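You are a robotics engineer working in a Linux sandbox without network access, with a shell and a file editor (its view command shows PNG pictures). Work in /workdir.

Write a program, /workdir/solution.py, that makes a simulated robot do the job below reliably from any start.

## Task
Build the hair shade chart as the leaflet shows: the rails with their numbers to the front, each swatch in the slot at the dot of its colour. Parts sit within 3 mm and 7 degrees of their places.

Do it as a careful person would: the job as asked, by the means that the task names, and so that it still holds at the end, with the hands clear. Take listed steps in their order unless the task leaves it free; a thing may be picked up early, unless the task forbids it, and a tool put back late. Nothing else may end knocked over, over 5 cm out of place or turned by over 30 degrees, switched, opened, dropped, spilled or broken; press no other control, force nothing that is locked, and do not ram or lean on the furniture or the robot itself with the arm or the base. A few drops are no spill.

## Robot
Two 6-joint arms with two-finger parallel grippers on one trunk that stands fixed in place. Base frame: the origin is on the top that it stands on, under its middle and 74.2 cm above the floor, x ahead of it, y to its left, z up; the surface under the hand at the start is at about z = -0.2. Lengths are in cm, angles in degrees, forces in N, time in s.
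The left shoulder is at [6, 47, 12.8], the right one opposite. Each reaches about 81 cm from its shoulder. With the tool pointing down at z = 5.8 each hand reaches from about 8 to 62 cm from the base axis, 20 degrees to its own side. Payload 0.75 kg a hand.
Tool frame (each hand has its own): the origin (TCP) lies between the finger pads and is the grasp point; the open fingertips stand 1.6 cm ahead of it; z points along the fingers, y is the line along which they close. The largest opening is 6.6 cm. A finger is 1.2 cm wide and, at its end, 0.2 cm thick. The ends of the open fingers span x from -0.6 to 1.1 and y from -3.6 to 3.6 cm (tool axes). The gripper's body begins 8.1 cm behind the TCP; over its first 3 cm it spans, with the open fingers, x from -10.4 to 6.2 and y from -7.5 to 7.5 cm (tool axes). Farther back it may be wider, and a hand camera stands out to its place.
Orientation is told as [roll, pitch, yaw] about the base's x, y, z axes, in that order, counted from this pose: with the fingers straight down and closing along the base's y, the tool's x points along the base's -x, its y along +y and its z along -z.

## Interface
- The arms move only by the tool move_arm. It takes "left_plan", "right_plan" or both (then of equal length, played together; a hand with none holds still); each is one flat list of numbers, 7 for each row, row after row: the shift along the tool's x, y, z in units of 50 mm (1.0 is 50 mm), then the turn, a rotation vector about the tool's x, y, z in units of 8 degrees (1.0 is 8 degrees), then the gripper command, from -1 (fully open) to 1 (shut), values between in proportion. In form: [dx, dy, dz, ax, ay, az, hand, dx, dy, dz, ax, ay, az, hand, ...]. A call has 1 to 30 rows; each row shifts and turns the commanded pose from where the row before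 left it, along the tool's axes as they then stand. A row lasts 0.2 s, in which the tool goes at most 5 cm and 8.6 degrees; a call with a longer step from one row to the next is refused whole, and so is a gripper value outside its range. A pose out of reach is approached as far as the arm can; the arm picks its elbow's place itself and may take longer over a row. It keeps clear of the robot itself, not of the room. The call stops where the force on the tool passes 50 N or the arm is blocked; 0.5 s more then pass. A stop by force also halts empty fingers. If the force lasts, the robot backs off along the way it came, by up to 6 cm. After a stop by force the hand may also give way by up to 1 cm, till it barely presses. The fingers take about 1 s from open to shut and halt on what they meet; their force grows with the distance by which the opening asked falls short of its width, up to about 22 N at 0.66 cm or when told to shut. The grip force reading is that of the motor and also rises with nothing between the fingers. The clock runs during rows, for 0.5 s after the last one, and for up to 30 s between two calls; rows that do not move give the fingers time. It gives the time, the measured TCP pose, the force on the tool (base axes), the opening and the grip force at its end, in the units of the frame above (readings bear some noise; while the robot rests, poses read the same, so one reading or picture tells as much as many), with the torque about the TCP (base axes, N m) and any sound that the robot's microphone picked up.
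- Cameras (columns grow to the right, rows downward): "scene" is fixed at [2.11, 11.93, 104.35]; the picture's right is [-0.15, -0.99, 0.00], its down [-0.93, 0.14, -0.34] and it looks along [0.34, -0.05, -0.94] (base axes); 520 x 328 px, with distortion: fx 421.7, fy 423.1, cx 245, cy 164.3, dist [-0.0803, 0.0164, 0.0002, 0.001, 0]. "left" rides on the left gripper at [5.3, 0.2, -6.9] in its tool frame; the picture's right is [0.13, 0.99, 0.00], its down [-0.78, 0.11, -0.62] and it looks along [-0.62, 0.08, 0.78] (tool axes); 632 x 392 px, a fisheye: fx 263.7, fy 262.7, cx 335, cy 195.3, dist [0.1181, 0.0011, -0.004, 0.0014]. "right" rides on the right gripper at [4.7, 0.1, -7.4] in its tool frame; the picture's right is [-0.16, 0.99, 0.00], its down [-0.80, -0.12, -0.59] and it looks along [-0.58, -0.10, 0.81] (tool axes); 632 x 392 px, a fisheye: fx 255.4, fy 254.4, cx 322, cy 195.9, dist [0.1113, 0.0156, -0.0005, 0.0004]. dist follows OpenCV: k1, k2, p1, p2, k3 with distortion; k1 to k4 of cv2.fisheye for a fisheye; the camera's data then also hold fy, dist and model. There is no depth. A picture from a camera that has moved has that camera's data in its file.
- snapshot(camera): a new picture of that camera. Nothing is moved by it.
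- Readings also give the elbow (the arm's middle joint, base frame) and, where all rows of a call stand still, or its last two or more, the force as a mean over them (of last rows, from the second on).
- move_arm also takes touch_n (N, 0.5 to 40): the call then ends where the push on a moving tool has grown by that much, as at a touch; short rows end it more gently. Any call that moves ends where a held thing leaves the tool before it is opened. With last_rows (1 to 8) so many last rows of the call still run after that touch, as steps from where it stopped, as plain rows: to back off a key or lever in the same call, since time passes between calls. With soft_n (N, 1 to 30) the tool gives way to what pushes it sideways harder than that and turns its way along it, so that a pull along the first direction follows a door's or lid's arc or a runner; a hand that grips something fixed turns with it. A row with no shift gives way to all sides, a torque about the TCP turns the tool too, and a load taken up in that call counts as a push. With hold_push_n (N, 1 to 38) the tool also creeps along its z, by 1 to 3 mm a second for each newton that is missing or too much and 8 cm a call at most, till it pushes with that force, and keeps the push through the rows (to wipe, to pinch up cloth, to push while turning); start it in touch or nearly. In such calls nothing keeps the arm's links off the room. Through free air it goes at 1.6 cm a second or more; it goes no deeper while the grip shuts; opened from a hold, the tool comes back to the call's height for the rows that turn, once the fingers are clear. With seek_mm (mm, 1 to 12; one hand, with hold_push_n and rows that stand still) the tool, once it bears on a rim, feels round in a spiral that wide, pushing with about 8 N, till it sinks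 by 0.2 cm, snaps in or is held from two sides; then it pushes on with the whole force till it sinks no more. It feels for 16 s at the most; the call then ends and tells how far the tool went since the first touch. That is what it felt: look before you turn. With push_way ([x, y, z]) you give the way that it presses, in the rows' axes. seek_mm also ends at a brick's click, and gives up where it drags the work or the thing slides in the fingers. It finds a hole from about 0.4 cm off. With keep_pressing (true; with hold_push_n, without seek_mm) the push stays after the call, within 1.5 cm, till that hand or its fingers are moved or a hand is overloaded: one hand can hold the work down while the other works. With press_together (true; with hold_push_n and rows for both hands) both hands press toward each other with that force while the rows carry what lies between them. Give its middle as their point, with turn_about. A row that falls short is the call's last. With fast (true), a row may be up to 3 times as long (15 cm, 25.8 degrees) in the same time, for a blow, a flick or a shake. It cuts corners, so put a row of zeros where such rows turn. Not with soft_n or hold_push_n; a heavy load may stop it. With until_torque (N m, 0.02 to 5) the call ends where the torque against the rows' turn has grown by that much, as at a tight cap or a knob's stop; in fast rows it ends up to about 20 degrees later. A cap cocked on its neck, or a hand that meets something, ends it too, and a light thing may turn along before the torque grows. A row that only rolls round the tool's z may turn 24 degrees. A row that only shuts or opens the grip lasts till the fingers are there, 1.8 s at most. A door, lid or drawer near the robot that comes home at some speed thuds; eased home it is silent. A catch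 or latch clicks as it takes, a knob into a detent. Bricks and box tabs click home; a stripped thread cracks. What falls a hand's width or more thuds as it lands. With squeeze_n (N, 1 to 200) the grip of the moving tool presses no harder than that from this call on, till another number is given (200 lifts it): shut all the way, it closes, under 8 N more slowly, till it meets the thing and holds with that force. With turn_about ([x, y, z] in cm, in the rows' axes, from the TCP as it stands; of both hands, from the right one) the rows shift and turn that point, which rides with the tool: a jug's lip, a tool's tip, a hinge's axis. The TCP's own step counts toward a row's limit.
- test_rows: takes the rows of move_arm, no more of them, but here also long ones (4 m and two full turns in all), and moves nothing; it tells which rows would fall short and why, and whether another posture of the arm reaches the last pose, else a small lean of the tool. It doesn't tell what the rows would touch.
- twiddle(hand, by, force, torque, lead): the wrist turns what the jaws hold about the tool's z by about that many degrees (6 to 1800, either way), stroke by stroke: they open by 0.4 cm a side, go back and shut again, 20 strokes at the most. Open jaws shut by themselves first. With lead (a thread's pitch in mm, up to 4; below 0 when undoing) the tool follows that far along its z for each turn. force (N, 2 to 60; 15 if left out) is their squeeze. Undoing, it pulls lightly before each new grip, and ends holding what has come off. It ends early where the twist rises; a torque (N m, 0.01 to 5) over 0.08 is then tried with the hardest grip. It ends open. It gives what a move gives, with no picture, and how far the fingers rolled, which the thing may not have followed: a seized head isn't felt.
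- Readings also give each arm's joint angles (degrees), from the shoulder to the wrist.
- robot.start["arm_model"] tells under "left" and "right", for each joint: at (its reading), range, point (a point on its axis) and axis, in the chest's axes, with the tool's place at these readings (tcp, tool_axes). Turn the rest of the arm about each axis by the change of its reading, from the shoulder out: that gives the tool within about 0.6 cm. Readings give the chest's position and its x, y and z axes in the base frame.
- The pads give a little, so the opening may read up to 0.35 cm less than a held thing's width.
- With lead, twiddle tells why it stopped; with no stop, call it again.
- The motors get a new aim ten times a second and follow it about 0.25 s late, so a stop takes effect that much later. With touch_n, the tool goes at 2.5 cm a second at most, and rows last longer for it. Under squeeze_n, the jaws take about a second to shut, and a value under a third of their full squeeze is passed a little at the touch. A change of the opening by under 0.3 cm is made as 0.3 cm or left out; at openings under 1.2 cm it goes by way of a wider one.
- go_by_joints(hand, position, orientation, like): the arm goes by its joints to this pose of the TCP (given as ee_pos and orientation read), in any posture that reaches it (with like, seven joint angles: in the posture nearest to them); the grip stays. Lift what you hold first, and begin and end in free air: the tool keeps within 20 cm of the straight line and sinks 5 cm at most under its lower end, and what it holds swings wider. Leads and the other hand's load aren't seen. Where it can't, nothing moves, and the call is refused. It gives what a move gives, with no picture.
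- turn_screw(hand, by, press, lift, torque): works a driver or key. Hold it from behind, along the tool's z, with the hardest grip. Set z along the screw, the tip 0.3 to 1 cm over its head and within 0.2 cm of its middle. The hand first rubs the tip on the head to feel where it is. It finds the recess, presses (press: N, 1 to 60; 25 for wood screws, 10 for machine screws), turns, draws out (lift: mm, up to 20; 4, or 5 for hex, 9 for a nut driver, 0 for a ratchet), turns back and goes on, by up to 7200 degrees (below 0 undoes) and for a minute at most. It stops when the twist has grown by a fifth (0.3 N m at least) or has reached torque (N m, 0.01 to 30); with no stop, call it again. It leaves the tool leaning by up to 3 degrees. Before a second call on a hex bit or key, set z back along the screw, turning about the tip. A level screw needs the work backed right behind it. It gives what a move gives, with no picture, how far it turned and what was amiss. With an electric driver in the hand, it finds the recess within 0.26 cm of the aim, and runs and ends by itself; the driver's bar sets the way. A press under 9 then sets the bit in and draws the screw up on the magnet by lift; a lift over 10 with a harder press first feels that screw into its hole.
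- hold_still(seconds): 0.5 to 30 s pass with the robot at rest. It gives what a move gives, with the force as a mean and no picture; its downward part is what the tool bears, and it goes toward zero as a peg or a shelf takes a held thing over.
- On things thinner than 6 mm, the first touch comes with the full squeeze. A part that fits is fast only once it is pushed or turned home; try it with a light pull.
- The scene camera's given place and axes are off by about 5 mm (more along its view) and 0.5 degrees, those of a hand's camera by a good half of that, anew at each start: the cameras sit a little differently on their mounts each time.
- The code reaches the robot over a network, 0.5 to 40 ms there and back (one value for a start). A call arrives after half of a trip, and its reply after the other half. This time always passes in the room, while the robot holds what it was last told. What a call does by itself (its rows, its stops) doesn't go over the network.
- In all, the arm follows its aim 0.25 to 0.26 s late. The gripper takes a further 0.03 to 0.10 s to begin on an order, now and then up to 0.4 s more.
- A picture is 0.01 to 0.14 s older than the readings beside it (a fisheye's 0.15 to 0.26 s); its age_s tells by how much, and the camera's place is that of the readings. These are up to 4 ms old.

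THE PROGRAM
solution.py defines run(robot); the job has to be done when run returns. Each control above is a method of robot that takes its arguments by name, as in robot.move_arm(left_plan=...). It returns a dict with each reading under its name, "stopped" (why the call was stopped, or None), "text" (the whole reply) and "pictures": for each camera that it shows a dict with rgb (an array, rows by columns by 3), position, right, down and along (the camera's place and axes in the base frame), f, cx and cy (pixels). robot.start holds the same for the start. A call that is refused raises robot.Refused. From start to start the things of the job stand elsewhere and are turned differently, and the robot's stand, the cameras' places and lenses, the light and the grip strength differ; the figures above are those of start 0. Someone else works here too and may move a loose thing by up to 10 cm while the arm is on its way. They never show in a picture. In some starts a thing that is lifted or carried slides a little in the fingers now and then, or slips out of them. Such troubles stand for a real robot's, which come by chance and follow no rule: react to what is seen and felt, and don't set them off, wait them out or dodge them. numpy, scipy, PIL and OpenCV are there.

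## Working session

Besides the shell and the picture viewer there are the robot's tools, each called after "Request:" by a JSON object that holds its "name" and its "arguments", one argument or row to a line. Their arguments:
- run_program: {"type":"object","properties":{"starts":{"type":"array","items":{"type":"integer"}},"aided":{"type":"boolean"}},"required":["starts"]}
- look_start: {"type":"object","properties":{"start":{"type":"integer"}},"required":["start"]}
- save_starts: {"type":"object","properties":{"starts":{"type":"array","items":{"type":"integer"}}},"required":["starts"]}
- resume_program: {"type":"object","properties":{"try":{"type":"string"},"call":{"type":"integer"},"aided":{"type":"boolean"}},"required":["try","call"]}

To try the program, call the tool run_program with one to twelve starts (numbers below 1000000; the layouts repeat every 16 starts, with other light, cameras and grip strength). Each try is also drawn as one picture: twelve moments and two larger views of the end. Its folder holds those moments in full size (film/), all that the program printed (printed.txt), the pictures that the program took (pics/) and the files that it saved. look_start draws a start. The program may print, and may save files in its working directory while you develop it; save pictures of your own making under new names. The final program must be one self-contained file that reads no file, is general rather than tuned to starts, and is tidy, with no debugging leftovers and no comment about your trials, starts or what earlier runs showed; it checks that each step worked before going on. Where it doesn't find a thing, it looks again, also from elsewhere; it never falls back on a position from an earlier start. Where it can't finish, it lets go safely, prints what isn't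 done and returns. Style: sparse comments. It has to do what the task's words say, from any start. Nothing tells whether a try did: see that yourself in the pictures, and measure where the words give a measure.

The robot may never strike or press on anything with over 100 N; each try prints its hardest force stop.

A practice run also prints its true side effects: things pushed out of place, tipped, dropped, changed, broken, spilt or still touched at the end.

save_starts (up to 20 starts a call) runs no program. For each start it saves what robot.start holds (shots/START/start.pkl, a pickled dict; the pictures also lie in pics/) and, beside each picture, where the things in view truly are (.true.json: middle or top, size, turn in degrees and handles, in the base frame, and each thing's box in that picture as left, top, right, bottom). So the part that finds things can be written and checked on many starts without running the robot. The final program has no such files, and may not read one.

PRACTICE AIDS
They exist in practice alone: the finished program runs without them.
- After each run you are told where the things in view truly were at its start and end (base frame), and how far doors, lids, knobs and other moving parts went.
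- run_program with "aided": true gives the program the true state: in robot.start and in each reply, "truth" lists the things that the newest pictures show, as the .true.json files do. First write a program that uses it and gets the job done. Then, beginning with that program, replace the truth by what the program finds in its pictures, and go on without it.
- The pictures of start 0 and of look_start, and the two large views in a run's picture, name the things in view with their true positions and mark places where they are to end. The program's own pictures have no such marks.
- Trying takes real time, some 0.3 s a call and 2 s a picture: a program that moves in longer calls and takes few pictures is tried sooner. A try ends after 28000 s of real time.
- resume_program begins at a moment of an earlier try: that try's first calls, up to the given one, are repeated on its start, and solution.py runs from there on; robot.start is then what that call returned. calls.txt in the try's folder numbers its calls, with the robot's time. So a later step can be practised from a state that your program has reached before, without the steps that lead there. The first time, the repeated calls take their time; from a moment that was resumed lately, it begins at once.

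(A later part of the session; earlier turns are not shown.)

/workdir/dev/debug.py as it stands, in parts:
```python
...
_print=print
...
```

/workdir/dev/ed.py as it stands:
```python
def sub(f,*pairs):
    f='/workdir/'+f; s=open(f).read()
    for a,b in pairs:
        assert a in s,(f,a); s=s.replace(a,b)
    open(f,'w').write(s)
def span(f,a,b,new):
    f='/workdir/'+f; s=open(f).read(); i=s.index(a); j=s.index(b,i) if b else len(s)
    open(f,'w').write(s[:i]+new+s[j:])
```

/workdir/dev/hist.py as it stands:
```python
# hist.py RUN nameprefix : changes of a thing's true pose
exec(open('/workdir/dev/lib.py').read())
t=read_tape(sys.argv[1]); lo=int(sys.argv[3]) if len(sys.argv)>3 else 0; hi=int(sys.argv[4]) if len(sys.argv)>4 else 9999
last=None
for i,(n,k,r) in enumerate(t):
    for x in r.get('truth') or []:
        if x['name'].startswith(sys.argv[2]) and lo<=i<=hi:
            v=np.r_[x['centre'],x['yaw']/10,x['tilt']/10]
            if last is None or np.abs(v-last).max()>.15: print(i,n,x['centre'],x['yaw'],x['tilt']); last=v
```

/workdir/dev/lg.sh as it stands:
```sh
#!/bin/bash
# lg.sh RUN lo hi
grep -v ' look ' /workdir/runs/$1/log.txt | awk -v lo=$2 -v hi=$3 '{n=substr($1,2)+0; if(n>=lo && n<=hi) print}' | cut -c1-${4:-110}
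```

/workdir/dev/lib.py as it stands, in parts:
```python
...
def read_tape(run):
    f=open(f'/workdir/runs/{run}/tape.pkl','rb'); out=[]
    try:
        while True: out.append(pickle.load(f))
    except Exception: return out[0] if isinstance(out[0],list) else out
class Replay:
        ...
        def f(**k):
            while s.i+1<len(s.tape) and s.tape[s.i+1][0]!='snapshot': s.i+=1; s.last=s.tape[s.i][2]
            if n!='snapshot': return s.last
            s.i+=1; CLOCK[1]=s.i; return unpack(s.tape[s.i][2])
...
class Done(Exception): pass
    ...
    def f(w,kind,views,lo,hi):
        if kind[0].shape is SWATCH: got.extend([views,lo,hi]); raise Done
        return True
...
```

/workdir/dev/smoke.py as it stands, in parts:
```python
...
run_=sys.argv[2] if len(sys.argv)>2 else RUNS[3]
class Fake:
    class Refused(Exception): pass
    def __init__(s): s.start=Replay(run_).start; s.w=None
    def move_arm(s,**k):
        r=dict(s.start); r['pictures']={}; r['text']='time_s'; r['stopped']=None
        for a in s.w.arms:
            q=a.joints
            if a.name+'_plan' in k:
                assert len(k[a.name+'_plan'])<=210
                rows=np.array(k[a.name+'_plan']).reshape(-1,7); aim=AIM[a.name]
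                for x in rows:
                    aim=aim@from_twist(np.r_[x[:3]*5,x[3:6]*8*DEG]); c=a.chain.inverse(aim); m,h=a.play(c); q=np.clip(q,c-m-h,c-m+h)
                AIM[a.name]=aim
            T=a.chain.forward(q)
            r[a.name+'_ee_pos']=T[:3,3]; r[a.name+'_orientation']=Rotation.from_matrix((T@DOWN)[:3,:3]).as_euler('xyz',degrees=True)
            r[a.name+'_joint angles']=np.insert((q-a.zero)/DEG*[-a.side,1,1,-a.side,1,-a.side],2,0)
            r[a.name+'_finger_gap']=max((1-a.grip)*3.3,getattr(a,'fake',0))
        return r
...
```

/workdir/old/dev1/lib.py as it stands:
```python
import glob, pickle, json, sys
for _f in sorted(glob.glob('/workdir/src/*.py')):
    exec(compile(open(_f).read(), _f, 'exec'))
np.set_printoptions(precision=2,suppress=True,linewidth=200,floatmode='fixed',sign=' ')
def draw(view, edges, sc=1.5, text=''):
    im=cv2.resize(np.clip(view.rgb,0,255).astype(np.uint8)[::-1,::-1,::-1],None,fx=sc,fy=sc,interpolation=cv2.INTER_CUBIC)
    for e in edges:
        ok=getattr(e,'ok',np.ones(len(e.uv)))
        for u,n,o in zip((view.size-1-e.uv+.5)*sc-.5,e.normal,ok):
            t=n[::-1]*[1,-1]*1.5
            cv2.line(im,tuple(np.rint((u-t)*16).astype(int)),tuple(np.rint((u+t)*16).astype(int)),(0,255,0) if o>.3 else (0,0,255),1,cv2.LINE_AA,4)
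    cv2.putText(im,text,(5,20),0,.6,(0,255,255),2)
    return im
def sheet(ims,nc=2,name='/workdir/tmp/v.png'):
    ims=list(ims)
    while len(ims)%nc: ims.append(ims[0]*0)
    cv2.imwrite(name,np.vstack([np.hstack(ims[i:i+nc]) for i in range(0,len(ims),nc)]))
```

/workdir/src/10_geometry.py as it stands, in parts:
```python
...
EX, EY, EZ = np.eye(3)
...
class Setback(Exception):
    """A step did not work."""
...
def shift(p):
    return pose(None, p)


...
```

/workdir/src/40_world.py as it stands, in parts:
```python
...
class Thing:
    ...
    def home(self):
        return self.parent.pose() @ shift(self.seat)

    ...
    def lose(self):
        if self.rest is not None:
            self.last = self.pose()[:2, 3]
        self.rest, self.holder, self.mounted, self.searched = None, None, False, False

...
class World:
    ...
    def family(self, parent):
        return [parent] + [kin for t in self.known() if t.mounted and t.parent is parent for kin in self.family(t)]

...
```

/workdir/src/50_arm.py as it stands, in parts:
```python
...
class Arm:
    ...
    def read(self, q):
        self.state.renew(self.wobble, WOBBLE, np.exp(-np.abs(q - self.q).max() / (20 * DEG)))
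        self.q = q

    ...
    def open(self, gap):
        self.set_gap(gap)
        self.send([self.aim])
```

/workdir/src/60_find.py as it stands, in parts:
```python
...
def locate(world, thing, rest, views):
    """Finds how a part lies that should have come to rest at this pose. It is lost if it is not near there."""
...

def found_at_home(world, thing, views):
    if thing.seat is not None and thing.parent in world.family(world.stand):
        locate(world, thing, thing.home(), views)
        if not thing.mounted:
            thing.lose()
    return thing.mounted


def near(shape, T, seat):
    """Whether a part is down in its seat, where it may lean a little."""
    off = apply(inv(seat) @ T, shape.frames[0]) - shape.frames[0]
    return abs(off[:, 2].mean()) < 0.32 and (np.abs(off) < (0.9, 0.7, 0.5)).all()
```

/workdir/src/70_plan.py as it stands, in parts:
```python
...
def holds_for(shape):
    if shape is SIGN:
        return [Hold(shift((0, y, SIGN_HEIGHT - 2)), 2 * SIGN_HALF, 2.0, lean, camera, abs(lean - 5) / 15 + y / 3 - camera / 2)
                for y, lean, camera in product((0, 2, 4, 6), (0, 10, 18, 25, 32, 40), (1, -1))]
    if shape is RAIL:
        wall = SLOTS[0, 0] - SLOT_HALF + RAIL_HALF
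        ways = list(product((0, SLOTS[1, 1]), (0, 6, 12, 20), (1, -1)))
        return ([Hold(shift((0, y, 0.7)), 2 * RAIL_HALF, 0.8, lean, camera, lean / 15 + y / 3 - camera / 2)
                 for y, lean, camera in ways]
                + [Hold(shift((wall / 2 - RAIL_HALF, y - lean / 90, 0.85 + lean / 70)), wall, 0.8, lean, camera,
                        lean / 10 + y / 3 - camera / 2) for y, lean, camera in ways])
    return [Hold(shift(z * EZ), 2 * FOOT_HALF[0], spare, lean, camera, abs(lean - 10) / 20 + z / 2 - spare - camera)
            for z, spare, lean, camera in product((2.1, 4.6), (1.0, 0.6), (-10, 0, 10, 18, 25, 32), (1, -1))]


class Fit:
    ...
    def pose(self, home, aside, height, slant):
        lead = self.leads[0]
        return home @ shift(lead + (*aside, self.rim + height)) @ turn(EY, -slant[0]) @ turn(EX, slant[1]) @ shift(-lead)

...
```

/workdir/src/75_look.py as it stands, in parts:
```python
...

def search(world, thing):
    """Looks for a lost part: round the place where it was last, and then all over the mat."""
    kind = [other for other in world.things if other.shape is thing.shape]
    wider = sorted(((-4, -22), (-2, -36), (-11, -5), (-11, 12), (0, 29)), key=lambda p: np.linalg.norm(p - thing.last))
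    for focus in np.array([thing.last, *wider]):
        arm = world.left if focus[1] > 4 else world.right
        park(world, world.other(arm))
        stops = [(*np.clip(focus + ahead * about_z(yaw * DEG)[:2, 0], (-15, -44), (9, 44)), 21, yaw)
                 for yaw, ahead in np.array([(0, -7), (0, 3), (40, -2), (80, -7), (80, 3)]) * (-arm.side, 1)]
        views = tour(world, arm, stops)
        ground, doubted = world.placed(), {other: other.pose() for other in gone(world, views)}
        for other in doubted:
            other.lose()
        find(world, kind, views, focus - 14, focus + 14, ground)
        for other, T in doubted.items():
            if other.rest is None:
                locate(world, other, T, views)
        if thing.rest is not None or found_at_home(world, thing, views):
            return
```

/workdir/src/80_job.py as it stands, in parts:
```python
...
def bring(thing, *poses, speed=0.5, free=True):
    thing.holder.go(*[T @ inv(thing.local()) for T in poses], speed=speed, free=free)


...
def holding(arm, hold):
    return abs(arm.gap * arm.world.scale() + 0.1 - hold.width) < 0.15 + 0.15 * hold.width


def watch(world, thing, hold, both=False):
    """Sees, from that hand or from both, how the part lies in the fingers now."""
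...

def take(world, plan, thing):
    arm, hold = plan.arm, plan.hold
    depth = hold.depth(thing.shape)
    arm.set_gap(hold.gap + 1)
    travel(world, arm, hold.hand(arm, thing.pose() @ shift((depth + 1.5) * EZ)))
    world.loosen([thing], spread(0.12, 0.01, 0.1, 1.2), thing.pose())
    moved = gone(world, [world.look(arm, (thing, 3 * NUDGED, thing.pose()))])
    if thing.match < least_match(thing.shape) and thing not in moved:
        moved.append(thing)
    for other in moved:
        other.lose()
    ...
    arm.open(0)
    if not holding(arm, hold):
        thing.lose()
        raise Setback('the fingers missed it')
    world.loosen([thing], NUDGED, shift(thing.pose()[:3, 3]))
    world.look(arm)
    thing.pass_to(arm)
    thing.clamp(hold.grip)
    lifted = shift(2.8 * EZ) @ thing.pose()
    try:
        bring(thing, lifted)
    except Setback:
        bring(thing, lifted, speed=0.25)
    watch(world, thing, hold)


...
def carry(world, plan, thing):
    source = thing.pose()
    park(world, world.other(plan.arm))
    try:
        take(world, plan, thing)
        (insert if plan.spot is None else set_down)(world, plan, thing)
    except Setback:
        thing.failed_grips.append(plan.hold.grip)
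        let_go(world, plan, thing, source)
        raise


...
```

View /workdir/runs/022_start124/film.png

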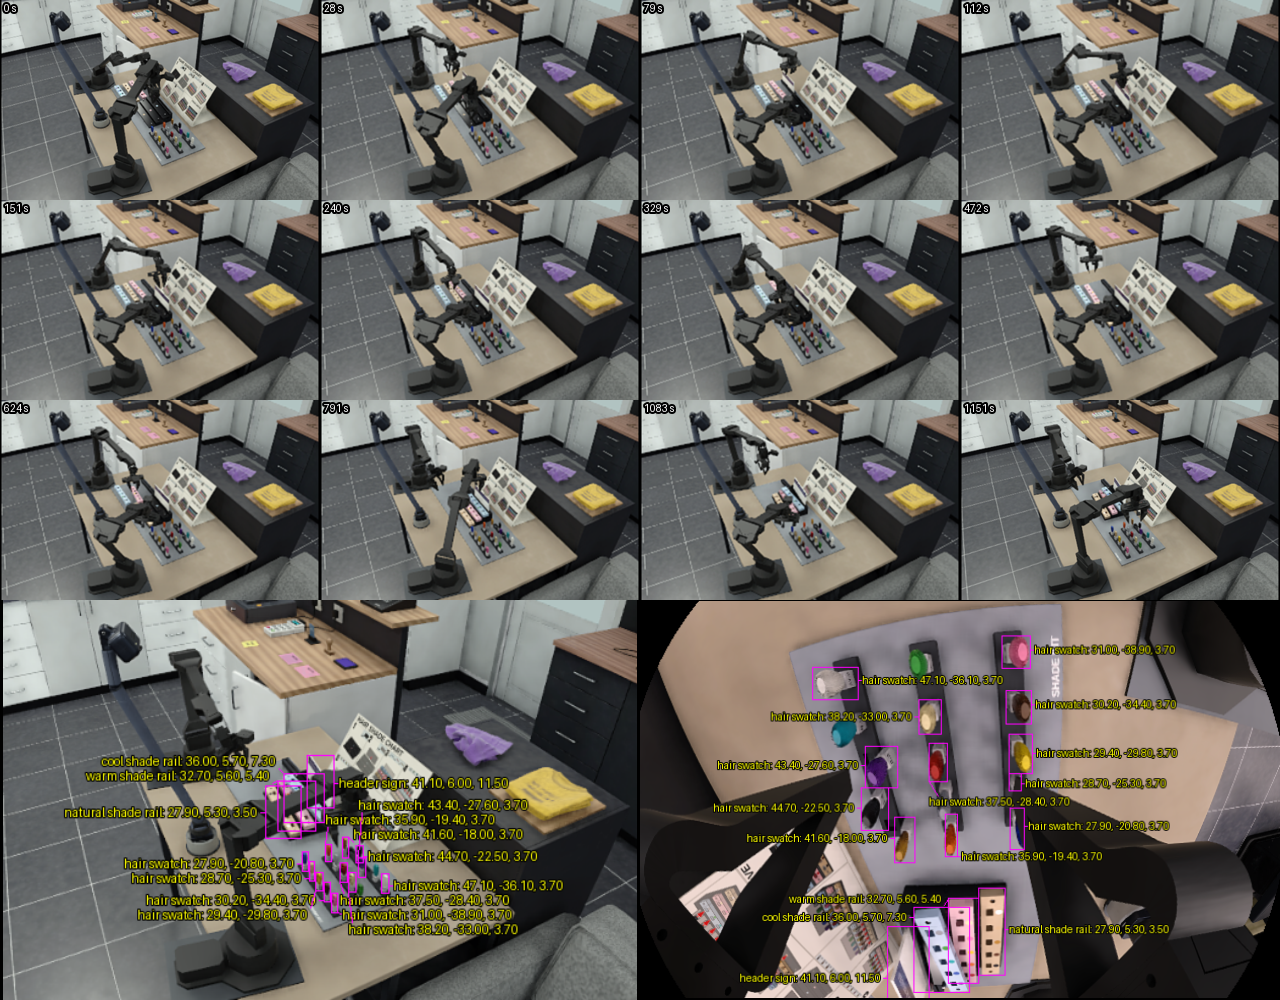

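```bash
cd /workdir && python3 dev/hist.py 022_start125 natural 100 200; python3 dev/hist.py 022_start129 natural 80 200; bash dev/lg.sh 022_start124 292 308 120;  bash dev/lg.sh 022_start124 120 150 120 | grep -v air; for s in 125 129; do grep SEARCH runs/022_start$s/log.txt | head -3; done
```

```text
100 move_arm [30.6, 24.2, 3.7] -86.0 42
121 move_arm [30.6, 24.2, 6.1] -86.0 42
123 move_arm [29.3, 9.8, 3.3] -79.0 70
80 snapshot [31.3, 35.0, 2.6] -91.0 0
94 move_arm [31.1, 35.1, 5.2] -91.0 0
96 move_arm [17.7, 13.9, 0.5] -79.0 172
[292] FOUND [ 5.02  0.04  5.42 -0.00 -0.23  0.01]
[292] ===== cool rail left c29.0 [-1.1, 4.4, 0.8] w1.7 sp0.8 lean 0 cam 1 roll 6 
[299]   go [ 0.14  0.12 -0.13] [0.1, -0.5, 1.4]
[300]   go [ 0.09 -0.09  0.05] [-0.3, -0.7, 0.8]
[301]   go [ 0.11 -0.12  0.24] [3.4, -4.4, 6.4]
[304]   air  [-0.32  0.41  0.30] [-0.38  0.40  0.94] [-4.5, 6.9, -14.3]
[305] watch 1.62 0.98 [-0.01  0.13 -0.28  4.94 -0.25  0.74]
[306] REPLY move_arm stopped in row 22 (left hand): the held thing left the tool; the commanded pose is now the measured
[308]   go [ 0.02  0.01 -0.20] [-3.5, 4.2, -1.5]
[308] SETBACK cool rail: stopped in row 22 (left hand): the held thing left the tool; the commanded pose is now the meas
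[308] SEARCH cool rail [ 4.62  0.41]
[120]   go [ 0.01  0.07 -0.10] [0.2, -0.5, 0.4]
[123]   go [-0.12  0.00 -0.04] [0.3, 1.6, -2.0]
[124] watch 1.60 0.93 [ 0.00 -0.07  0.07 -0.67 -0.55 -0.03]
[126] watch 1.60 0.93 [ 0.00 -0.07  0.07 -0.63 -0.63 -0.02]
[131]   push [ 0.28 -0.31 -0.12] [ 0.11 -0.33  0.71] [0.9, 0.8, 2.4] [-0.21, -0.03, 0.02]
[132] watch 1.60 0.92 [ 0.00 -0.07  0.07 -1.64 -0.40  0.02]
[132] OUT
[135] watch 1.60 0.92 [ 0.00 -0.08  0.09 -1.78 -0.33  0.03]
[140]   push [-0.36  0.13 -0.87] [-0.19  0.09  0.46] [0.1, 0.9, 1.5] [-0.21, -0.02, 0.03]
[141] watch 1.60 0.92 [ 0.00 -0.10  0.10 -5.42 -0.24  0.34]
[141] OUT
[144] watch 1.60 0.92 [ 0.00 -0.10  0.11 -5.75 -0.30  0.31]
[147]   push [ 0.00 -0.01 -0.60] [ 0.05 -0.03  0.43] [0.8, -1.4, 0.0] [0.07, -0.01, -0.03]
[148] watch 1.60 0.92 [ 0.00 -0.10  0.10 -5.99 -0.39  0.08]
[149]   push [ 0.02 -0.01 -0.88] [ 0.07 -0.01 -1.07] [1.6, -5.7, -1.8] [-0.03, -0.02, -0.05]
[82] SEARCH natural rail [-1.68 22.02]
[103] SEARCH warm rail [-2.71 31.40]
[125] SEARCH natural rail [-4.13  5.92]
[75] SEARCH natural rail [-1.27 25.12]
[98] SEARCH natural rail [-4.40  3.19]
[186] SEARCH warm rail [-0.59 23.38]
```

```bash
cd /workdir && bash dev/lg.sh 022_start124 124 147 90 | grep air;  bash dev/lg.sh 022_start127 125 147 90 | grep -E 'air|push'; echo; bash dev/lg.sh 019_start108 70 90 90 | grep -E 'air|push'
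```

```text
[125]   air  [-0.34  0.08  1.15] [-0.28  0.06  2.13] [0.9, -0.6, 1.0]
[127]   air  [ 0.12  0.12  0.39] [ 0.09  0.08  1.76] [-1.8, 4.4, -1.8]
[128]   air  [-0.03 -0.12  0.37] [ 0.05 -0.14  1.52] [2.4, -4.8, 0.2]
[129]   air  [-0.10  0.17  0.20] [-0.04  0.12  1.61] [1.2, -1.6, -2.3]
[130]   air  [-0.03 -0.07  0.34] [ 0.02 -0.10  1.52] [1.0, -2.4, -1.4]
[133]   air  [ 0.19 -0.20  1.44] [ 0.03 -0.22  2.50] [-1.5, 4.9, -2.1]
[136]   air  [-0.00 -0.11  0.61] [ 0.10 -0.15  1.86] [-0.4, 0.2, 0.4]
[137]   air  [ 0.10  0.01  0.25] [ 0.03 -0.02  1.48] [2.4, -5.5, -0.6]
[138]   air  [-0.19 -0.05  0.51] [-0.10 -0.07  1.64] [1.6, -4.7, -2.1]
[139]   air  [ 0.16 -0.12  0.54] [ 0.08 -0.14  1.56] [-0.8, 0.4, 0.2]
[142]   air  [-0.08  0.23  0.97] [-0.02  0.19  2.37] [-2.6, 5.5, -1.7]
[145]   air  [-0.05  0.04  0.42] [-0.03 -0.00  1.78] [-0.6, 2.2, -0.5]
[130]   air  [ 0.50  0.12  1.74] [ 0.25  0.10  2.73] [0.4, -0.5, -0.4]
[132]   air  [-0.39  0.07  0.32] [-0.36  0.03  1.73] [-0.3, 0.6, -1.1]
[133]   air  [ 0.22 -0.04  0.41] [ 0.14 -0.07  1.55] [2.0, -5.2, -1.2]
[134]   air  [-0.04 -0.10  0.35] [-0.07 -0.13  1.52] [2.4, -5.0, -1.2]
[135]   air  [ 0.16  0.07  0.28] [ 0.12  0.04  1.51] [1.2, -3.1, -2.4]
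[136]   push [-0.29 -0.18 -0.41] [-0.07 -0.21  0.66] [0.8, 0.1, 1.1] [-0.08, 0.01, 0.01]
[138]   air  [-0.14  0.03  1.35] [ 0.05 -0.00  2.47] [-1.4, 5.4, -1.3]
[141]   air  [ 0.02 -0.02  0.64] [-0.02 -0.06  1.93] [-0.3, -1.5, -0.1]
[143]   push [ 0.11 -0.15 -0.67] [-0.01 -0.18  0.42] [0.6, -0.9, 0.4] [0.07, -0.02, 0.06]
[145]   push [ 0.17 -0.04 -1.22] [ 0.06 -0.04 -1.23] [1.3, -4.2, -2.8] [-0.08, -0.03, -0.0

[80]   air  [ 0.07  0.02  1.34] [ 0.06 -0.01  2.64] [0.6, -1.6, 0.1]
[82]   air  [ 0.09 -0.11  0.75] [ 0.07 -0.14  1.86] [1.5, -2.1, 0.0]
[83]   air  [-0.03  0.05  0.25] [-0.05  0.01  1.50] [2.1, -1.3, -0.1]
[84]   push [ 0.07  0.06 -0.92] [ 0.10  0.02  0.30] [1.0, -0.5, 0.4] [-0.04, 0.04, -0.07]
[86]   push [-0.06  0.06 -1.34] [-0.02  0.06 -1.39] [2.8, -7.3, -1.7] [-0.01, -0.02, 0.1]
```

```bash
cd /workdir && export OMP_NUM_THREADS=1 && cat > tmp/e.py <<'EOF'
exec(open('/workdir/dev/ed.py').read())
span('src/60_find.py','def found_at_home','def near(','')
span('src/75_look.py','def search(','def search(world, thing):\n','''def dropped_home(world, thing, views):
    """Whether a part that was lost close to its place sits in it."""
    if thing.parent in world.family(world.stand) and np.linalg.norm(thing.last - thing.home()[:2, 3]) < 6:
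        locate(world, thing, thing.home(), views)
        if not thing.mounted:
            thing.lose()
    return thing.mounted


''')
sub('src/75_look.py',('''        find(world, kind, views, focus - 14, focus + 14, ground)
''','''        if not dropped_home(world, thing, views):
            find(world, kind, views, focus - 14, focus + 14, ground)
'''),(' or found_at_home(world, thing, views)',''))
sub('src/70_plan.py',('lean / 15 + y / 3 - camera','lean / 15 + y / 2 - camera'),('lean / 10 + y / 3 - camera','lean / 10 + y / 2 - camera'))
sub('src/80_job.py',('''        thing.failed_grips.append(plan.hold.grip)
''','''        if thing.rest is not None and (not thing.holder or holding(plan.arm, plan.hold)):
            thing.failed_grips.append(plan.hold.grip)
'''),
('''    lifted = shift(2.8 * EZ) @ thing.pose()
    try:
        bring(thing, lifted)
    except Setback:
        bring(thing, lifted, speed=0.25)
    watch(world, thing, hold)
''','''

def lift(world, plan, thing):
    arm, source = plan.arm, thing.pose()
    try:
        bring(thing, shift(2.8 * EZ) @ source)
    except Setback:
        bring(thing, shift(2.8 * EZ) @ source, speed=0.25)
    if arm.force[2] < -12:
        bring(thing, source, free=False)
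        arm.open(plan.hold.gap)
        raise Setback('it is stuck')
    watch(world, thing, plan.hold)
'''),
('''        take(world, plan, thing)
''','''        take(world, plan, thing)
        lift(world, plan, thing)
'''))
EOF
python3 tmp/e.py; cat > dev/x6.py <<'EOF'
N_DROP.update(rail=0,sign=1)
class Enough(BaseException): pass
_find=find
def find(w,kind,views,lo,hi,ground=None):
    if ground: raise KeyError('enough')
    return _find(w,kind,views,lo,hi)
traceback.format_exc=lambda:'enough'
EOF
python3 dev/smoke.py dev/x4.py 008_start1 | tail -1;  bash dev/mk.sh dev/x5.py dev/x6.py; sed -i 's/^class Fake:/class Fake:/' dev/smoke.py
```

```text
The chart is complete.
```

Request:
{"name": "run_program", "arguments": {
  "starts": [130,131,132,133,134,135,136,137],
  "aided": true
}}

```text
start 130: the program ran to its end; ended at 126 s after 57 calls; force stops 0; side effects: none; picture: runs/023_start130/film.png
truly, at the start (base frame, cm): header sign middle [44.4, 34.1, 5.3], turned -83.0 degrees; natural shade rail middle [30.5, 30.5, 0.9], turned 96.0 degrees; hair swatch middle [41.0, -33.5, 3.5], turned 97.0 degrees; hair swatch middle [32.0, -29.8, 3.5], turned -83.0 degrees; hair swatch middle [39.2, -19.3, 3.5], turned -83.0 degrees; hair swatch middle [30.8, -20.4, 3.5], turned -83.0 degrees; hair swatch middle [44.8, -14.1, 3.5], turned 98.0 degrees; warm shade rail middle [36.6, 33.1, 0.9], turned 97.0 degrees; hair swatch middle [38.6, -14.6, 3.5], turned 97.0 degrees; hair swatch middle [38.1, -27.9, 3.5], turned -90.0 degrees; hair swatch middle [31.4, -25.1, 3.5], turned -83.0 degrees; hair swatch middle [32.6, -34.5, 3.5], turned -83.0 degrees; hair swatch middle [47.5, -18.3, 3.5], turned -83.0 degrees; cool shade rail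 middle [22.8, 31.4, 0.9], turned -83.0 degrees; hair swatch middle [47.2, -33.9, 3.5], turned 87.0 degrees; hair swatch middle [30.2, -15.7, 3.5], turned -83.0 degrees
truly, at the end (base frame, cm): header sign middle [33.6, 23.2, 3.6], turned -118.0 degrees; natural shade rail middle [30.5, 30.5, 0.9], turned 96.0 degrees; hair swatch middle [41.0, -33.5, 3.5], turned 97.0 degrees; hair swatch middle [32.0, -29.8, 3.5], turned -83.0 degrees; hair swatch middle [39.2, -19.3, 3.5], turned -83.0 degrees; hair swatch middle [30.8, -20.4, 3.5], turned -83.0 degrees; hair swatch middle [44.8, -14.1, 3.5], turned 98.0 degrees; warm shade rail middle [36.6, 33.1, 0.9], turned 97.0 degrees; hair swatch middle [38.6, -14.6, 3.5], turned 97.0 degrees; hair swatch middle [38.1, -27.9, 3.5], turned -90.0 degrees; hair swatch middle [31.4, -25.1, 3.5], turned -83.0 degrees; hair swatch middle [32.6, -34.5, 3.5], turned -83.0 degrees; hair swatch middle [47.5, -18.3, 3.5], turned -83.0 degrees; cool shade rail middle [22.8, 31.4, 0.9], turned -83.0 degrees; hair swatch middle [47.2, -33.9, 3.5], turned 87.0 degrees; hair swatch middle [30.2, -15.7, 3.5], turned -83.0 degrees
header sign: injected
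enough

start 131: the program ran to its end; ended at 124 s after 57 calls; force stops 0; side effects: none; picture: runs/023_start131/film.png
truly, at the start (base frame, cm): header sign middle [36.7, 26.9, 5.1], turned 102.0 degrees; natural shade rail middle [31.2, 24.8, 0.9], turned 93.0 degrees; hair swatch middle [37.3, -28.6, 3.4], turned 102.0 degrees; hair swatch middle [30.4, -34.7, 3.4], turned -78.0 degrees; hair swatch middle [35.3, -19.8, 3.4], turned 102.0 degrees; hair swatch middle [28.5, -25.9, 3.4], turned -78.0 degrees; hair swatch middle [39.2, -37.5, 3.4], turned 102.0 degrees; warm shade rail middle [22.9, 23.8, 0.9], turned 102.0 degrees; hair swatch middle [44.7, -36.0, 3.4], turned 108.0 degrees; hair swatch middle [44.1, -22.5, 3.4], turned -78.0 degrees; hair swatch middle [29.4, -30.3, 3.4], turned -78.0 degrees; hair swatch middle [31.4, -39.2, 3.4], turned -78.0 degrees; hair swatch middle [46.1, -31.3, 3.4], turned -79.0 degrees; cool shade rail middle [16.4, 22.4, 0.9], turned -78.0 degrees; hair swatch middle [36.3, -24.2, 3.4], turned 102.0 degrees; hair swatch middle [27.5, -21.5, 3.4], turned -78.0 degrees
truly, at the end (base frame, cm): header sign middle [39.5, 14.6, 4.3], turned 112.0 degrees; natural shade rail middle [31.2, 24.8, 0.9], turned 93.0 degrees; hair swatch middle [37.3, -28.6, 3.4], turned 102.0 degrees; hair swatch middle [30.4, -34.7, 3.4], turned -78.0 degrees; hair swatch middle [35.3, -19.8, 3.4], turned 102.0 degrees; hair swatch middle [28.5, -25.9, 3.4], turned -78.0 degrees; hair swatch middle [39.2, -37.5, 3.4], turned 102.0 degrees; warm shade rail middle [22.9, 23.8, 0.9], turned 102.0 degrees; hair swatch middle [44.7, -36.0, 3.4], turned 108.0 degrees; hair swatch middle [44.1, -22.5, 3.4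], turned -78.0 degrees; hair swatch middle [29.4, -30.3, 3.4], turned -78.0 degrees; hair swatch middle [31.4, -39.2, 3.4], turned -78.0 degrees; hair swatch middle [46.1, -31.3, 3.4], turned -79.0 degrees; cool shade rail middle [16.4, 22.4, 0.9], turned -78.0 degrees; hair swatch middle [36.3, -24.2, 3.4], turned 102.0 degrees; hair swatch middle [27.5, -21.5, 3.4], turned -78.0 degrees
header sign: injected
enough

start 132: the program ran to its end; ended at 122 s after 57 calls; force stops 0; side effects: none; picture: runs/023_start132/film.png
truly, at the start (base frame, cm): header sign middle [37.0, 28.7, 5.4], turned 99.0 degrees; natural shade rail middle [31.5, 24.8, 1.2], turned -84.0 degrees; hair swatch middle [45.8, -34.7, 3.6], turned 99.0 degrees; hair swatch middle [29.5, -32.8, 3.6], turned -81.0 degrees; hair swatch middle [43.7, -21.5, 3.6], turned 99.0 degrees; hair swatch middle [28.1, -24.0, 3.6], turned -81.0 degrees; hair swatch middle [44.4, -25.9, 3.6], turned 101.0 degrees; warm shade rail middle [25.5, 25.3, 1.2], turned -81.0 degrees; hair swatch middle [35.3, -33.3, 3.6], turned 111.0 degrees; hair swatch middle [38.0, -35.9, 3.6], turned -81.0 degrees; hair swatch middle [28.8, -28.4, 3.6], turned -81.0 degrees; hair swatch middle [30.2, -37.2, 3.6], turned -81.0 degrees; hair swatch middle [35.2, -18.3, 3.6], turned 101.0 degrees; cool shade rail middle [19.0, 24.2, 1.2], turned -81.0 degrees; hair swatch middle [42.2, -30.7, 3.6], turned -75.0 degrees; hair swatch middle [27.4, -19.6, 3.6], turned -81.0 degrees
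truly, at the end (base frame, cm): header sign middle [37.5, 21.4, 8.5], turned 98.0 degrees; natural shade rail middle [31.5, 24.8, 1.2], turned -84.0 degrees; hair swatch middle [45.8, -34.7, 3.6], turned 99.0 degrees; hair swatch middle [29.5, -32.8, 3.6], turned -81.0 degrees; hair swatch middle [43.7, -21.5, 3.6], turned 99.0 degrees; hair swatch middle [28.1, -24.0, 3.6], turned -81.0 degrees; hair swatch middle [44.4, -25.9, 3.6], turned 101.0 degrees; warm shade rail middle [25.5, 25.3, 1.2], turned -81.0 degrees; hair swatch middle [35.3, -33.3, 3.6], turned 111.0 degrees; hair swatch middle [38.0, -35.9, 3.6], turned -81.0 degrees; hair swatch middle [28.8, -28.4, 3.6], turned -81.0 degrees; hair swatch middle [30.2, -37.2, 3.6], turned -81.0 degrees; hair swatch middle [35.2, -18.3, 3.6], turned 101.0 degrees; cool shade rail middle [19.0, 24.2, 1.2], turned -81.0 degrees; hair swatch middle [42.2, -30.7, 3.6], turned -75.0 degrees; hair swatch middle [27.4, -19.6, 3.6], turned -81.0 degrees
header sign: injected
enough

start 133: the program ran to its end; ended at 124 s after 57 calls; force stops 0; side effects: none; picture: runs/023_start133/film.png
truly, at the start (base frame, cm): header sign middle [49.8, 32.1, 5.6], turned 85.0 degrees; natural shade rail middle [41.8, 31.1, 1.1], turned -93.0 degrees; hair swatch middle [40.0, -33.9, 3.8], turned -95.0 degrees; hair swatch middle [23.6, -27.6, 3.8], turned -95.0 degrees; hair swatch middle [40.9, -24.5, 3.8], turned -93.0 degrees; hair swatch middle [24.6, -18.1, 3.8], turned -95.0 degrees; hair swatch middle [41.3, -19.7, 3.8], turned 85.0 degrees; warm shade rail middle [35.0, 33.5, 1.1], turned -95.0 degrees; hair swatch middle [40.4, -29.2, 3.8], turned -95.0 degrees; hair swatch middle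 [30.7, -16.9, 3.8], turned -103.0 degrees; hair swatch middle [24.1, -22.9, 3.8], turned -95.0 degrees; hair swatch middle [23.2, -32.3, 3.8], turned -95.0 degrees; hair swatch middle [32.0, -28.4, 3.8], turned -99.0 degrees; cool shade rail middle [28.1, 34.2, 1.1], turned -95.0 degrees; hair swatch middle [29.1, -32.8, 3.8], turned -112.0 degrees; hair swatch middle [25.0, -13.4, 3.8], turned -95.0 degrees
truly, at the end (base frame, cm): header sign middle [41.8, 27.7, 2.3], turned 85.0 degrees; natural shade rail middle [41.8, 31.1, 1.1], turned -93.0 degrees; hair swatch middle [40.0, -33.9, 3.8], turned -95.0 degrees; hair swatch middle [23.6, -27.6, 3.8], turned -95.0 degrees; hair swatch middle [40.9, -24.5, 3.8], turned -93.0 degrees; hair swatch middle [24.6, -18.1, 3.8], turned -95.0 degrees; hair swatch middle [41.3, -19.7, 3.8], turned 85.0 degrees; warm shade rail middle [35.0, 33.5, 1.1], turned -95.0 degrees; hair swatch middle [40.4, -29.2, 3.8], turned -95.0 degrees; hair swatch middle [30.7, -16.9, 3.8], turned -103.0 degrees; hair swatch middle [24.1, -22.9, 3.8], turned -95.0 degrees; hair swatch middle [23.2, -32.3, 3.8], turned -95.0 degrees; hair swatch middle [32.0, -28.4, 3.8], turned -99.0 degrees; cool shade rail middle [28.1, 34.2, 1.1], turned -95.0 degrees; hair swatch middle [29.1, -32.8, 3.8], turned -112.0 degrees; hair swatch middle [25.0, -13.4, 3.8], turned -95.0 degrees
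header sign: injected
enough

start 134: the program ran to its end; ended at 124 s after 57 calls; force stops 0; side effects: none; picture: runs/023_start134/film.png
truly, at the start (base frame, cm): header sign middle [46.6, 30.5, 5.4], turned 88.0 degrees; natural shade rail middle [39.1, 29.1, 1.2], turned -84.0 degrees; hair swatch middle [31.2, -31.7, 3.7], turned -115.0 degrees; hair swatch middle [25.5, -28.4, 3.7], turned -92.0 degrees; hair swatch middle [39.6, -18.0, 3.7], turned 107.0 degrees; hair swatch middle [25.7, -19.2, 3.7], turned -92.0 degrees; hair swatch middle [43.8, -27.9, 3.7], turned -106.0 degrees; warm shade rail middle [32.3, 30.9, 1.2], turned -92.0 degrees; hair swatch middle [38.6, -33.1, 3.7], turned 114.0 degrees; hair swatch middle [33.7, -24.0, 3.7], turned -92.0 degrees; hair swatch middle [25.6, -23.8, 3.7], turned -92.0 degrees; hair swatch middle [25.3, -32.9, 3.7], turned -92.0 degrees; hair swatch middle [33.5, -28.6, 3.7], turned -93.0 degrees; cool shade rail middle [25.6, 31.1, 1.2], turned -92.0 degrees; hair swatch middle [42.0, -15.1, 3.7], turned -94.0 degrees; hair swatch middle [25.8, -14.6, 3.7], turned -92.0 degrees
truly, at the end (base frame, cm): header sign middle [17.5, 13.2, 0.3], turned 117.0 degrees; natural shade rail middle [39.1, 29.1, 1.2], turned -84.0 degrees; hair swatch middle [31.2, -31.7, 3.7], turned -115.0 degrees; hair swatch middle [25.5, -28.4, 3.7], turned -92.0 degrees; hair swatch middle [39.6, -18.0, 3.7], turned 107.0 degrees; hair swatch middle [25.7, -19.2, 3.7], turned -92.0 degrees; hair swatch middle [43.8, -27.9, 3.7], turned -106.0 degrees; warm shade rail middle [32.3, 30.9, 1.2], turned -92.0 degrees; hair swatch middle [38.6, -33.1, 3.7], turned 114.0 degrees; hair swatch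 middle [33.7, -24.0, 3.7], turned -92.0 degrees; hair swatch middle [25.6, -23.8, 3.7], turned -92.0 degrees; hair swatch middle [25.3, -32.9, 3.7], turned -92.0 degrees; hair swatch middle [33.5, -28.6, 3.7], turned -93.0 degrees; cool shade rail middle [25.6, 31.1, 1.2], turned -92.0 degrees; hair swatch middle [42.0, -15.1, 3.7], turned -94.0 degrees; hair swatch middle [25.8, -14.6, 3.7], turned -92.0 degrees
header sign: injected
enough

start 135: the program ran to its end; ended at 123 s after 57 calls; force stops 0; side effects: none; picture: runs/023_start135/film.png
truly, at the start (base frame, cm): header sign middle [41.9, 24.8, 5.2], turned 95.0 degrees; natural shade rail middle [35.5, 23.5, 1.0], turned -84.0 degrees; hair swatch middle [42.7, -24.6, 3.5], turned 95.0 degrees; hair swatch middle [27.6, -34.8, 3.5], turned -85.0 degrees; hair swatch middle [42.3, -20.1, 3.5], turned 95.0 degrees; hair swatch middle [26.9, -25.9, 3.5], turned -85.0 degrees; hair swatch middle [46.1, -37.6, 3.5], turned 81.0 degrees; warm shade rail middle [27.5, 24.8, 1.0], turned -84.0 degrees; hair swatch middle [40.9, -28.1, 3.5], turned 95.0 degrees; hair swatch middle [35.9, -38.6, 3.5], turned -85.0 degrees; hair swatch middle [27.3, -30.4, 3.5], turned -85.0 degrees; hair swatch middle [28.0, -39.3, 3.5], turned -85.0 degrees; hair swatch middle [35.2, -29.7, 3.5], turned 88.0 degrees; cool shade rail middle [21.4, 23.1, 1.0], turned -85.0 degrees; hair swatch middle [34.4, -20.8, 3.5], turned -81.0 degrees; hair swatch middle [26.5, -21.4, 3.5], turned -85.0 degrees
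truly, at the end (base frame, cm): header sign middle [46.0, 7.4, 1.5], turned 95.0 degrees; natural shade rail middle [35.5, 23.5, 1.0], turned -84.0 degrees; hair swatch middle [42.7, -24.6, 3.5], turned 95.0 degrees; hair swatch middle [27.6, -34.8, 3.5], turned -85.0 degrees; hair swatch middle [42.3, -20.1, 3.5], turned 95.0 degrees; hair swatch middle [26.9, -25.9, 3.5], turned -85.0 degrees; hair swatch middle [46.1, -37.5, 3.5], turned 81.0 degrees; warm shade rail middle [27.5, 24.8, 1.0], turned -84.0 degrees; hair swatch middle [40.9, -28.1, 3.5], turned 95.0 degrees; hair swatch middle [35.9, -38.6, 3.5], turned -85.0 degrees; hair swatch middle [27.3, -30.4, 3.5], turned -85.0 degrees; hair swatch middle [28.0, -39.3, 3.5], turned -85.0 degrees; hair swatch middle [35.2, -29.7, 3.5], turned 88.0 degrees; cool shade rail middle [21.4, 23.1, 1.0], turned -85.0 degrees; hair swatch middle [34.4, -20.8, 3.5], turned -81.0 degrees; hair swatch middle [26.5, -21.4, 3.5], turned -85.0 degrees
header sign: injected
enough

start 136: the program ran to its end; ended at 135 s after 60 calls; force stops 0; side effects: shade card is still touched; picture: runs/023_start136/film.png
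truly, at the start (base frame, cm): header sign middle [47.5, 28.2, 5.4], turned 84.0 degrees; natural shade rail middle [32.7, 29.8, 0.9], turned 84.0 degrees; hair swatch middle [28.6, -16.6, 3.6], turned -105.0 degrees; hair swatch middle [20.8, -31.0, 3.6], turned -96.0 degrees; hair swatch middle [29.6, -27.1, 3.6], turned 90.0 degrees; hair swatch middle [21.8, -21.5, 3.6], turned -96.0 degrees; hair swatch middle [27.0, -30.6, 3.6], turned -85.0 degrees; warm shade rail middle [39.5, 30.0, 0.9], turned 90.0 degrees; hair swatch middle [37.5, -32.7, 3.6], turned -96.0 degrees; hair swatch middle [28.6, -36.6, 3.6], turned -96.0 degrees; hair swatch middle [21.3, -26.2, 3.6], turned -96.0 degrees; hair swatch middle [20.3, -35.7, 3.6], turned -96.0 degrees; hair swatch middle [35.9, -27.0, 3.6], turned 76.0 degrees; cool shade rail middle [25.9, 30.5, 0.9], turned -96.0 degrees; hair swatch middle [37.0, -37.5, 3.6], turned -93.0 degrees; hair swatch middle [22.3, -16.8, 3.6], turned -96.0 degrees
truly, at the end (base frame, cm): header sign middle [41.0, 1.8, 11.5], turned 84.0 degrees; natural shade rail middle [32.7, 29.8, 0.9], turned 84.0 degrees; hair swatch middle [28.6, -16.6, 3.6], turned -105.0 degrees; hair swatch middle [20.8, -31.0, 3.6], turned -96.0 degrees; hair swatch middle [21.8, -21.5, 3.6], turned -96.0 degrees; warm shade rail middle [39.5, 30.0, 0.9], turned 90.0 degrees; hair swatch middle [37.5, -32.7, 3.6], turned -96.0 degrees; hair swatch middle [28.6, -36.6, 3.6], turned -96.0 degrees; hair swatch middle [21.3, -26.2, 3.6], turned -96.0 degrees; cool shade rail middle [25.9, 30.5, 0.9], turned -96.0 degrees; hair swatch middle [37.0, -37.5, 3.6], turned -93.0 degrees; hair swatch middle [22.3, -16.8, 3.6], turned -96.0 degrees; hair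 swatch middle [36.3, -22.8, 3.6], turned -99.0 degrees; hair swatch middle [30.1, -22.4, 3.6], turned -95.0 degrees; hair swatch middle [36.8, -19.0, 3.6], turned 86.0 degrees; shade chart stand middle [33.4, 0.9, 3.5], turned -96.0 degrees
header sign: injected
enough

start 137: the program ran to its end; ended at 125 s after 57 calls; force stops 0; side effects: none; picture: runs/023_start137/film.png
truly, at the start (base frame, cm): header sign middle [48.6, 26.2, 5.6], turned 76.0 degrees; natural shade rail middle [34.8, 31.0, 1.2], turned 72.0 degrees; hair swatch middle [23.5, -25.3, 3.8], turned 76.0 degrees; hair swatch middle [14.3, -27.8, 3.8], turned -104.0 degrees; hair swatch middle [25.8, -16.3, 3.8], turned -104.0 degrees; hair swatch middle [16.6, -18.8, 3.8], turned -104.0 degrees; hair swatch middle [29.2, -36.4, 3.8], turned -98.0 degrees; warm shade rail middle [41.1, 28.1, 1.2], turned 76.0 degrees; hair swatch middle [31.5, -27.4, 3.8], turned -108.0 degrees; hair swatch middle [30.4, -31.9, 3.8], turned 76.0 degrees; hair swatch middle [15.5, -23.3, 3.8], turned -104.0 degrees; hair swatch middle [13.2, -32.4, 3.8], turned -104.0 degrees; hair swatch middle [21.2, -34.4, 3.8], turned -104.0 degrees; cool shade rail middle [27.9, 31.4, 1.2], turned -104.0 degrees; hair swatch middle [32.7, -22.8, 3.8], turned -109.0 degrees; hair swatch middle [17.8, -14.2, 3.8], turned -104.0 degrees
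truly, at the end (base frame, cm): header sign middle [51.4, 20.8, 2.0], turned 70.0 degrees; natural shade rail middle [34.8, 31.0, 1.2], turned 72.0 degrees; hair swatch middle [23.5, -25.3, 3.8], turned 76.0 degrees; hair swatch middle [14.3, -27.8, 3.8], turned -104.0 degrees; hair swatch middle [25.8, -16.3, 3.8], turned -104.0 degrees; hair swatch middle [16.6, -18.8, 3.8], turned -104.0 degrees; hair swatch middle [29.2, -36.4, 3.8], turned -98.0 degrees; warm shade rail middle [41.1, 28.1, 1.2], turned 76.0 degrees; hair swatch middle [31.5, -27.4, 3.8], turned -108.0 degrees; hair swatch middle [30.4, -31.9, 3.8], turned 76.0 degrees; hair swatch middle [15.5, -23.3, 3.8], turned -104.0 degrees; hair swatch middle [13.2, -32.4, 3.8], turned -104.0 degrees; hair swatch middle [21.2, -34.4, 3.8], turned -104.0 degrees; cool shade rail middle [27.9, 31.4, 1.2], turned -104.0 degrees; hair swatch middle [32.7, -22.8, 3.8], turned -109.0 degrees; hair swatch middle [17.8, -14.2, 3.8], turned -104.0 degrees
header sign: injected
enough
```

```bash
cd /workdir && for s in 130 131 132 133 134 135 136 137; do echo -n "$s "; grep DROP runs/023_start$s/log.txt | tr '\n' ' '; python3 dev/hist.py 023_start$s header | tail -1; done; tail -14 runs/023_start136/log.txt | cut -c1-120; python3 - <<'EOF'
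import cv2,numpy as np,glob
fs=[sorted(glob.glob('/workdir/runs/023_start%d/film/*'%s)) for s in range(130,138)]
ims=[cv2.imread(f[11])[60:340,150:-150] for f in fs]
cv2.imwrite('/workdir/tmp/v.png',np.vstack([np.hstack(ims[:4]),np.hstack(ims[4:])]))
EOF
```

```text
130 [43] DROP at row 14 of 24 46 move_arm [33.6, 23.2, 3.6] -118.0 101
131 [43] DROP at row 13 of 26 44 move_arm [39.5, 14.6, 4.3] 112.0 33
132 [43] DROP at row 11 of 26 44 move_arm [37.5, 21.4, 8.5] 98.0 22
133 [43] DROP at row 9 of 22 44 move_arm [41.8, 27.7, 2.3] 85.0 90
134 [43] DROP at row 13 of 22 45 move_arm [17.5, 13.2, 0.3] 117.0 93
135 [43] DROP at row 14 of 25 45 move_arm [46.0, 7.4, 1.5] 95.0 100
136 [43] DROP at row 17 of 22 59 move_arm [41.0, 1.8, 11.5] 84.0 6
137 [43] DROP at row 8 of 21 44 move_arm [51.4, 20.8, 2.0] 70.0 110
[43] watch 0.37 0.87 [ 0.00  0.18  0.24  0.03 -0.28 -0.01]
[43] DROP at row 17 of 22
[46]   go [-0.03 -0.43 -0.54] [-3.3, 4.3, -1.7]
[46] SETBACK header sign: injected
[46] SEARCH header sign [ 8.72  1.05]
[52] look right stand 0.72
[54] look right stand 0.55
[56] look right stand 0.59
[58] look right stand 0.53
[60] look right stand 0.51
[60] final header AWAY 0.20 [ 0.05  1.79  0.96  5.73 -0.04 -0.08] alt 0.90 [ 0.05  1.79  0.96] st [ 0.03 -0.02  0.03]
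[60] enough
[60] SAID enough
[60] real 142 cpu 17 mb 408
```

View /workdir/tmp/v.png

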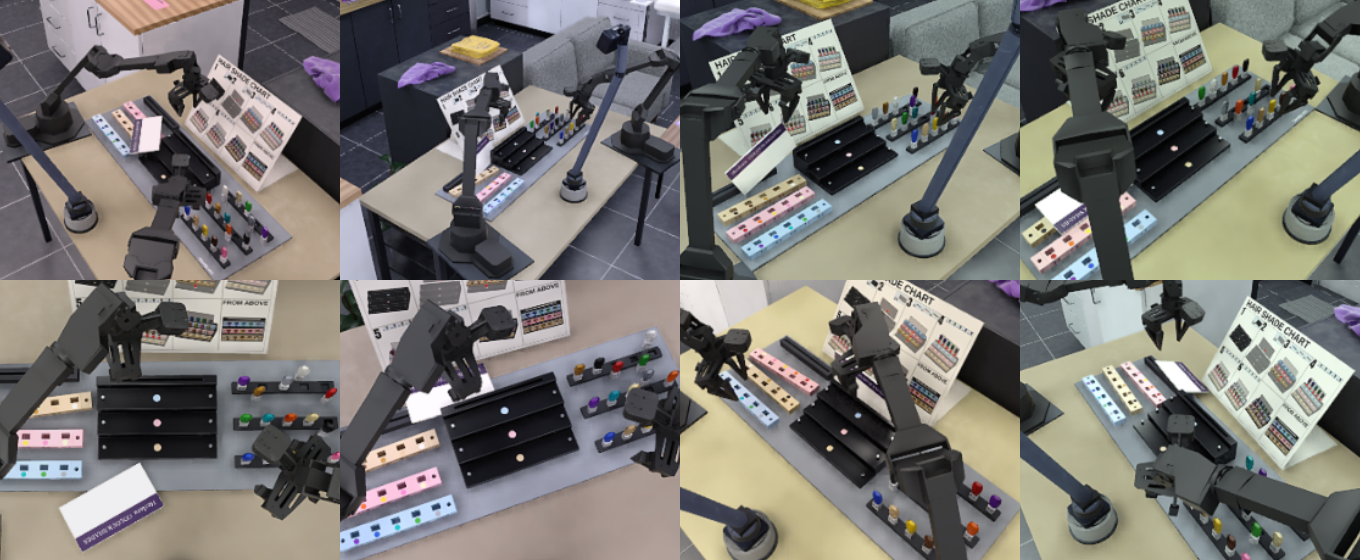

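```bash
cd /workdir && export OMP_NUM_THREADS=1; python3 - <<'EOF'
exec(open('/workdir/dev/lib.py').read())
for run in ('023_start136','022_start127','021_start120'):
    t=read_tape(run); names={}
    for n,k,r in t:
        for x in r.get('truth') or []: names[x['name']]=x
    for k,v in names.items():
        if 'swatch' not in k and 'rail' not in k: _print(run,{a:b for a,b in v.items() if a!='box'})
    m=[r for n,k,r in t if n=='move_arm'][-1]; _print({k:m[k] for k in m if 'ee_pos' in k or 'elbow' in k or 'wrist_force' in k or 'orient' in k})
EOF
ls runs/023_start136 | head -30 | tr '\n' ' '; python3 -c "
import cv2
cv2.imwrite('/workdir/tmp/v.png',cv2.imread('/workdir/runs/023_start136/film.png')[600:])"
```

```text
023_start136 {'name': 'header sign', 'centre': [41.0, 1.8, 11.5], 'size': [19.8, 0.5, 10.7], 'yaw': 84.0, 'tilt': 6, 'foot_top_z': [5.2, 17.8]}
{'left_ee_pos': [21.71, 24.14, 13.91], 'left_orientation': [-2.4, -24.0, -57.5], 'left_wrist_force': [0.1, 1.0, 1.4], 'left_elbow': [0.71, 53.81, 42.19], 'right_ee_pos': [36.94, -2.14, 17.86], 'right_orientation': [-2.1, -0.1, 74.9], 'right_wrist_force': [-0.6, -2.0, 0.2], 'right_elbow': [20.13, -26.01, 29.98]}
022_start127 {'name': 'header sign', 'centre': [40.7, -0.6, 11.0], 'size': [19.4, 0.5, 10.5], 'yaw': 98.0, 'tilt': 2, 'foot_top_z': [5.8, 16.3]}
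{'left_ee_pos': [16.92, 17.27, 14.47], 'left_orientation': [3.8, -25.0, -48.6], 'left_wrist_force': [-0.8, 0.3, 0.8], 'left_elbow': [5.41, 50.29, 43.19], 'right_ee_pos': [35.81, -0.85, 11.16], 'right_orientation': [-7.8, 0.7, 98.4], 'right_wrist_force': [-0.1, 0.6, -2.0], 'right_elbow': [17.89, -26.81, 32.49]}
021_start120 {'name': 'header sign', 'centre': [40.5, 0.1, 10.5], 'size': [19.8, 0.5, 10.7], 'yaw': 84.0, 'tilt': 3, 'foot_top_z': [5.2, 15.9]}
{'left_ee_pos': [36.12, 0.82, 10.91], 'left_orientation': [2.5, -2.4, -96.9], 'left_wrist_force': [1.1, -2.2, -1.8], 'left_elbow': [19.0, 26.9, 31.9], 'right_ee_pos': [17.3, -19.12, 14.12], 'right_orientation': [-1.8, -26.1, 48.4], 'right_wrist_force': [-0.4, 0.4, 1.1], 'right_elbow': [4.71, -52.49, 42.91]}
calls.txt film film.png go.pkl log.txt looks.pkl pics printed.txt solution.py tape.pkl v0005.jpg v0007.jpg v0009.jpg v0011.jpg v0013.jpg v0015.jpg v0018.jpg v0020.jpg v0022.jpg v0024.jpg v0026.jpg v0028.jpg v0030.jpg v0036.jpg v0041.jpg v0043.jpg v0052.jpg v0054.jpg v0056.jpg v0058.jpg 
```

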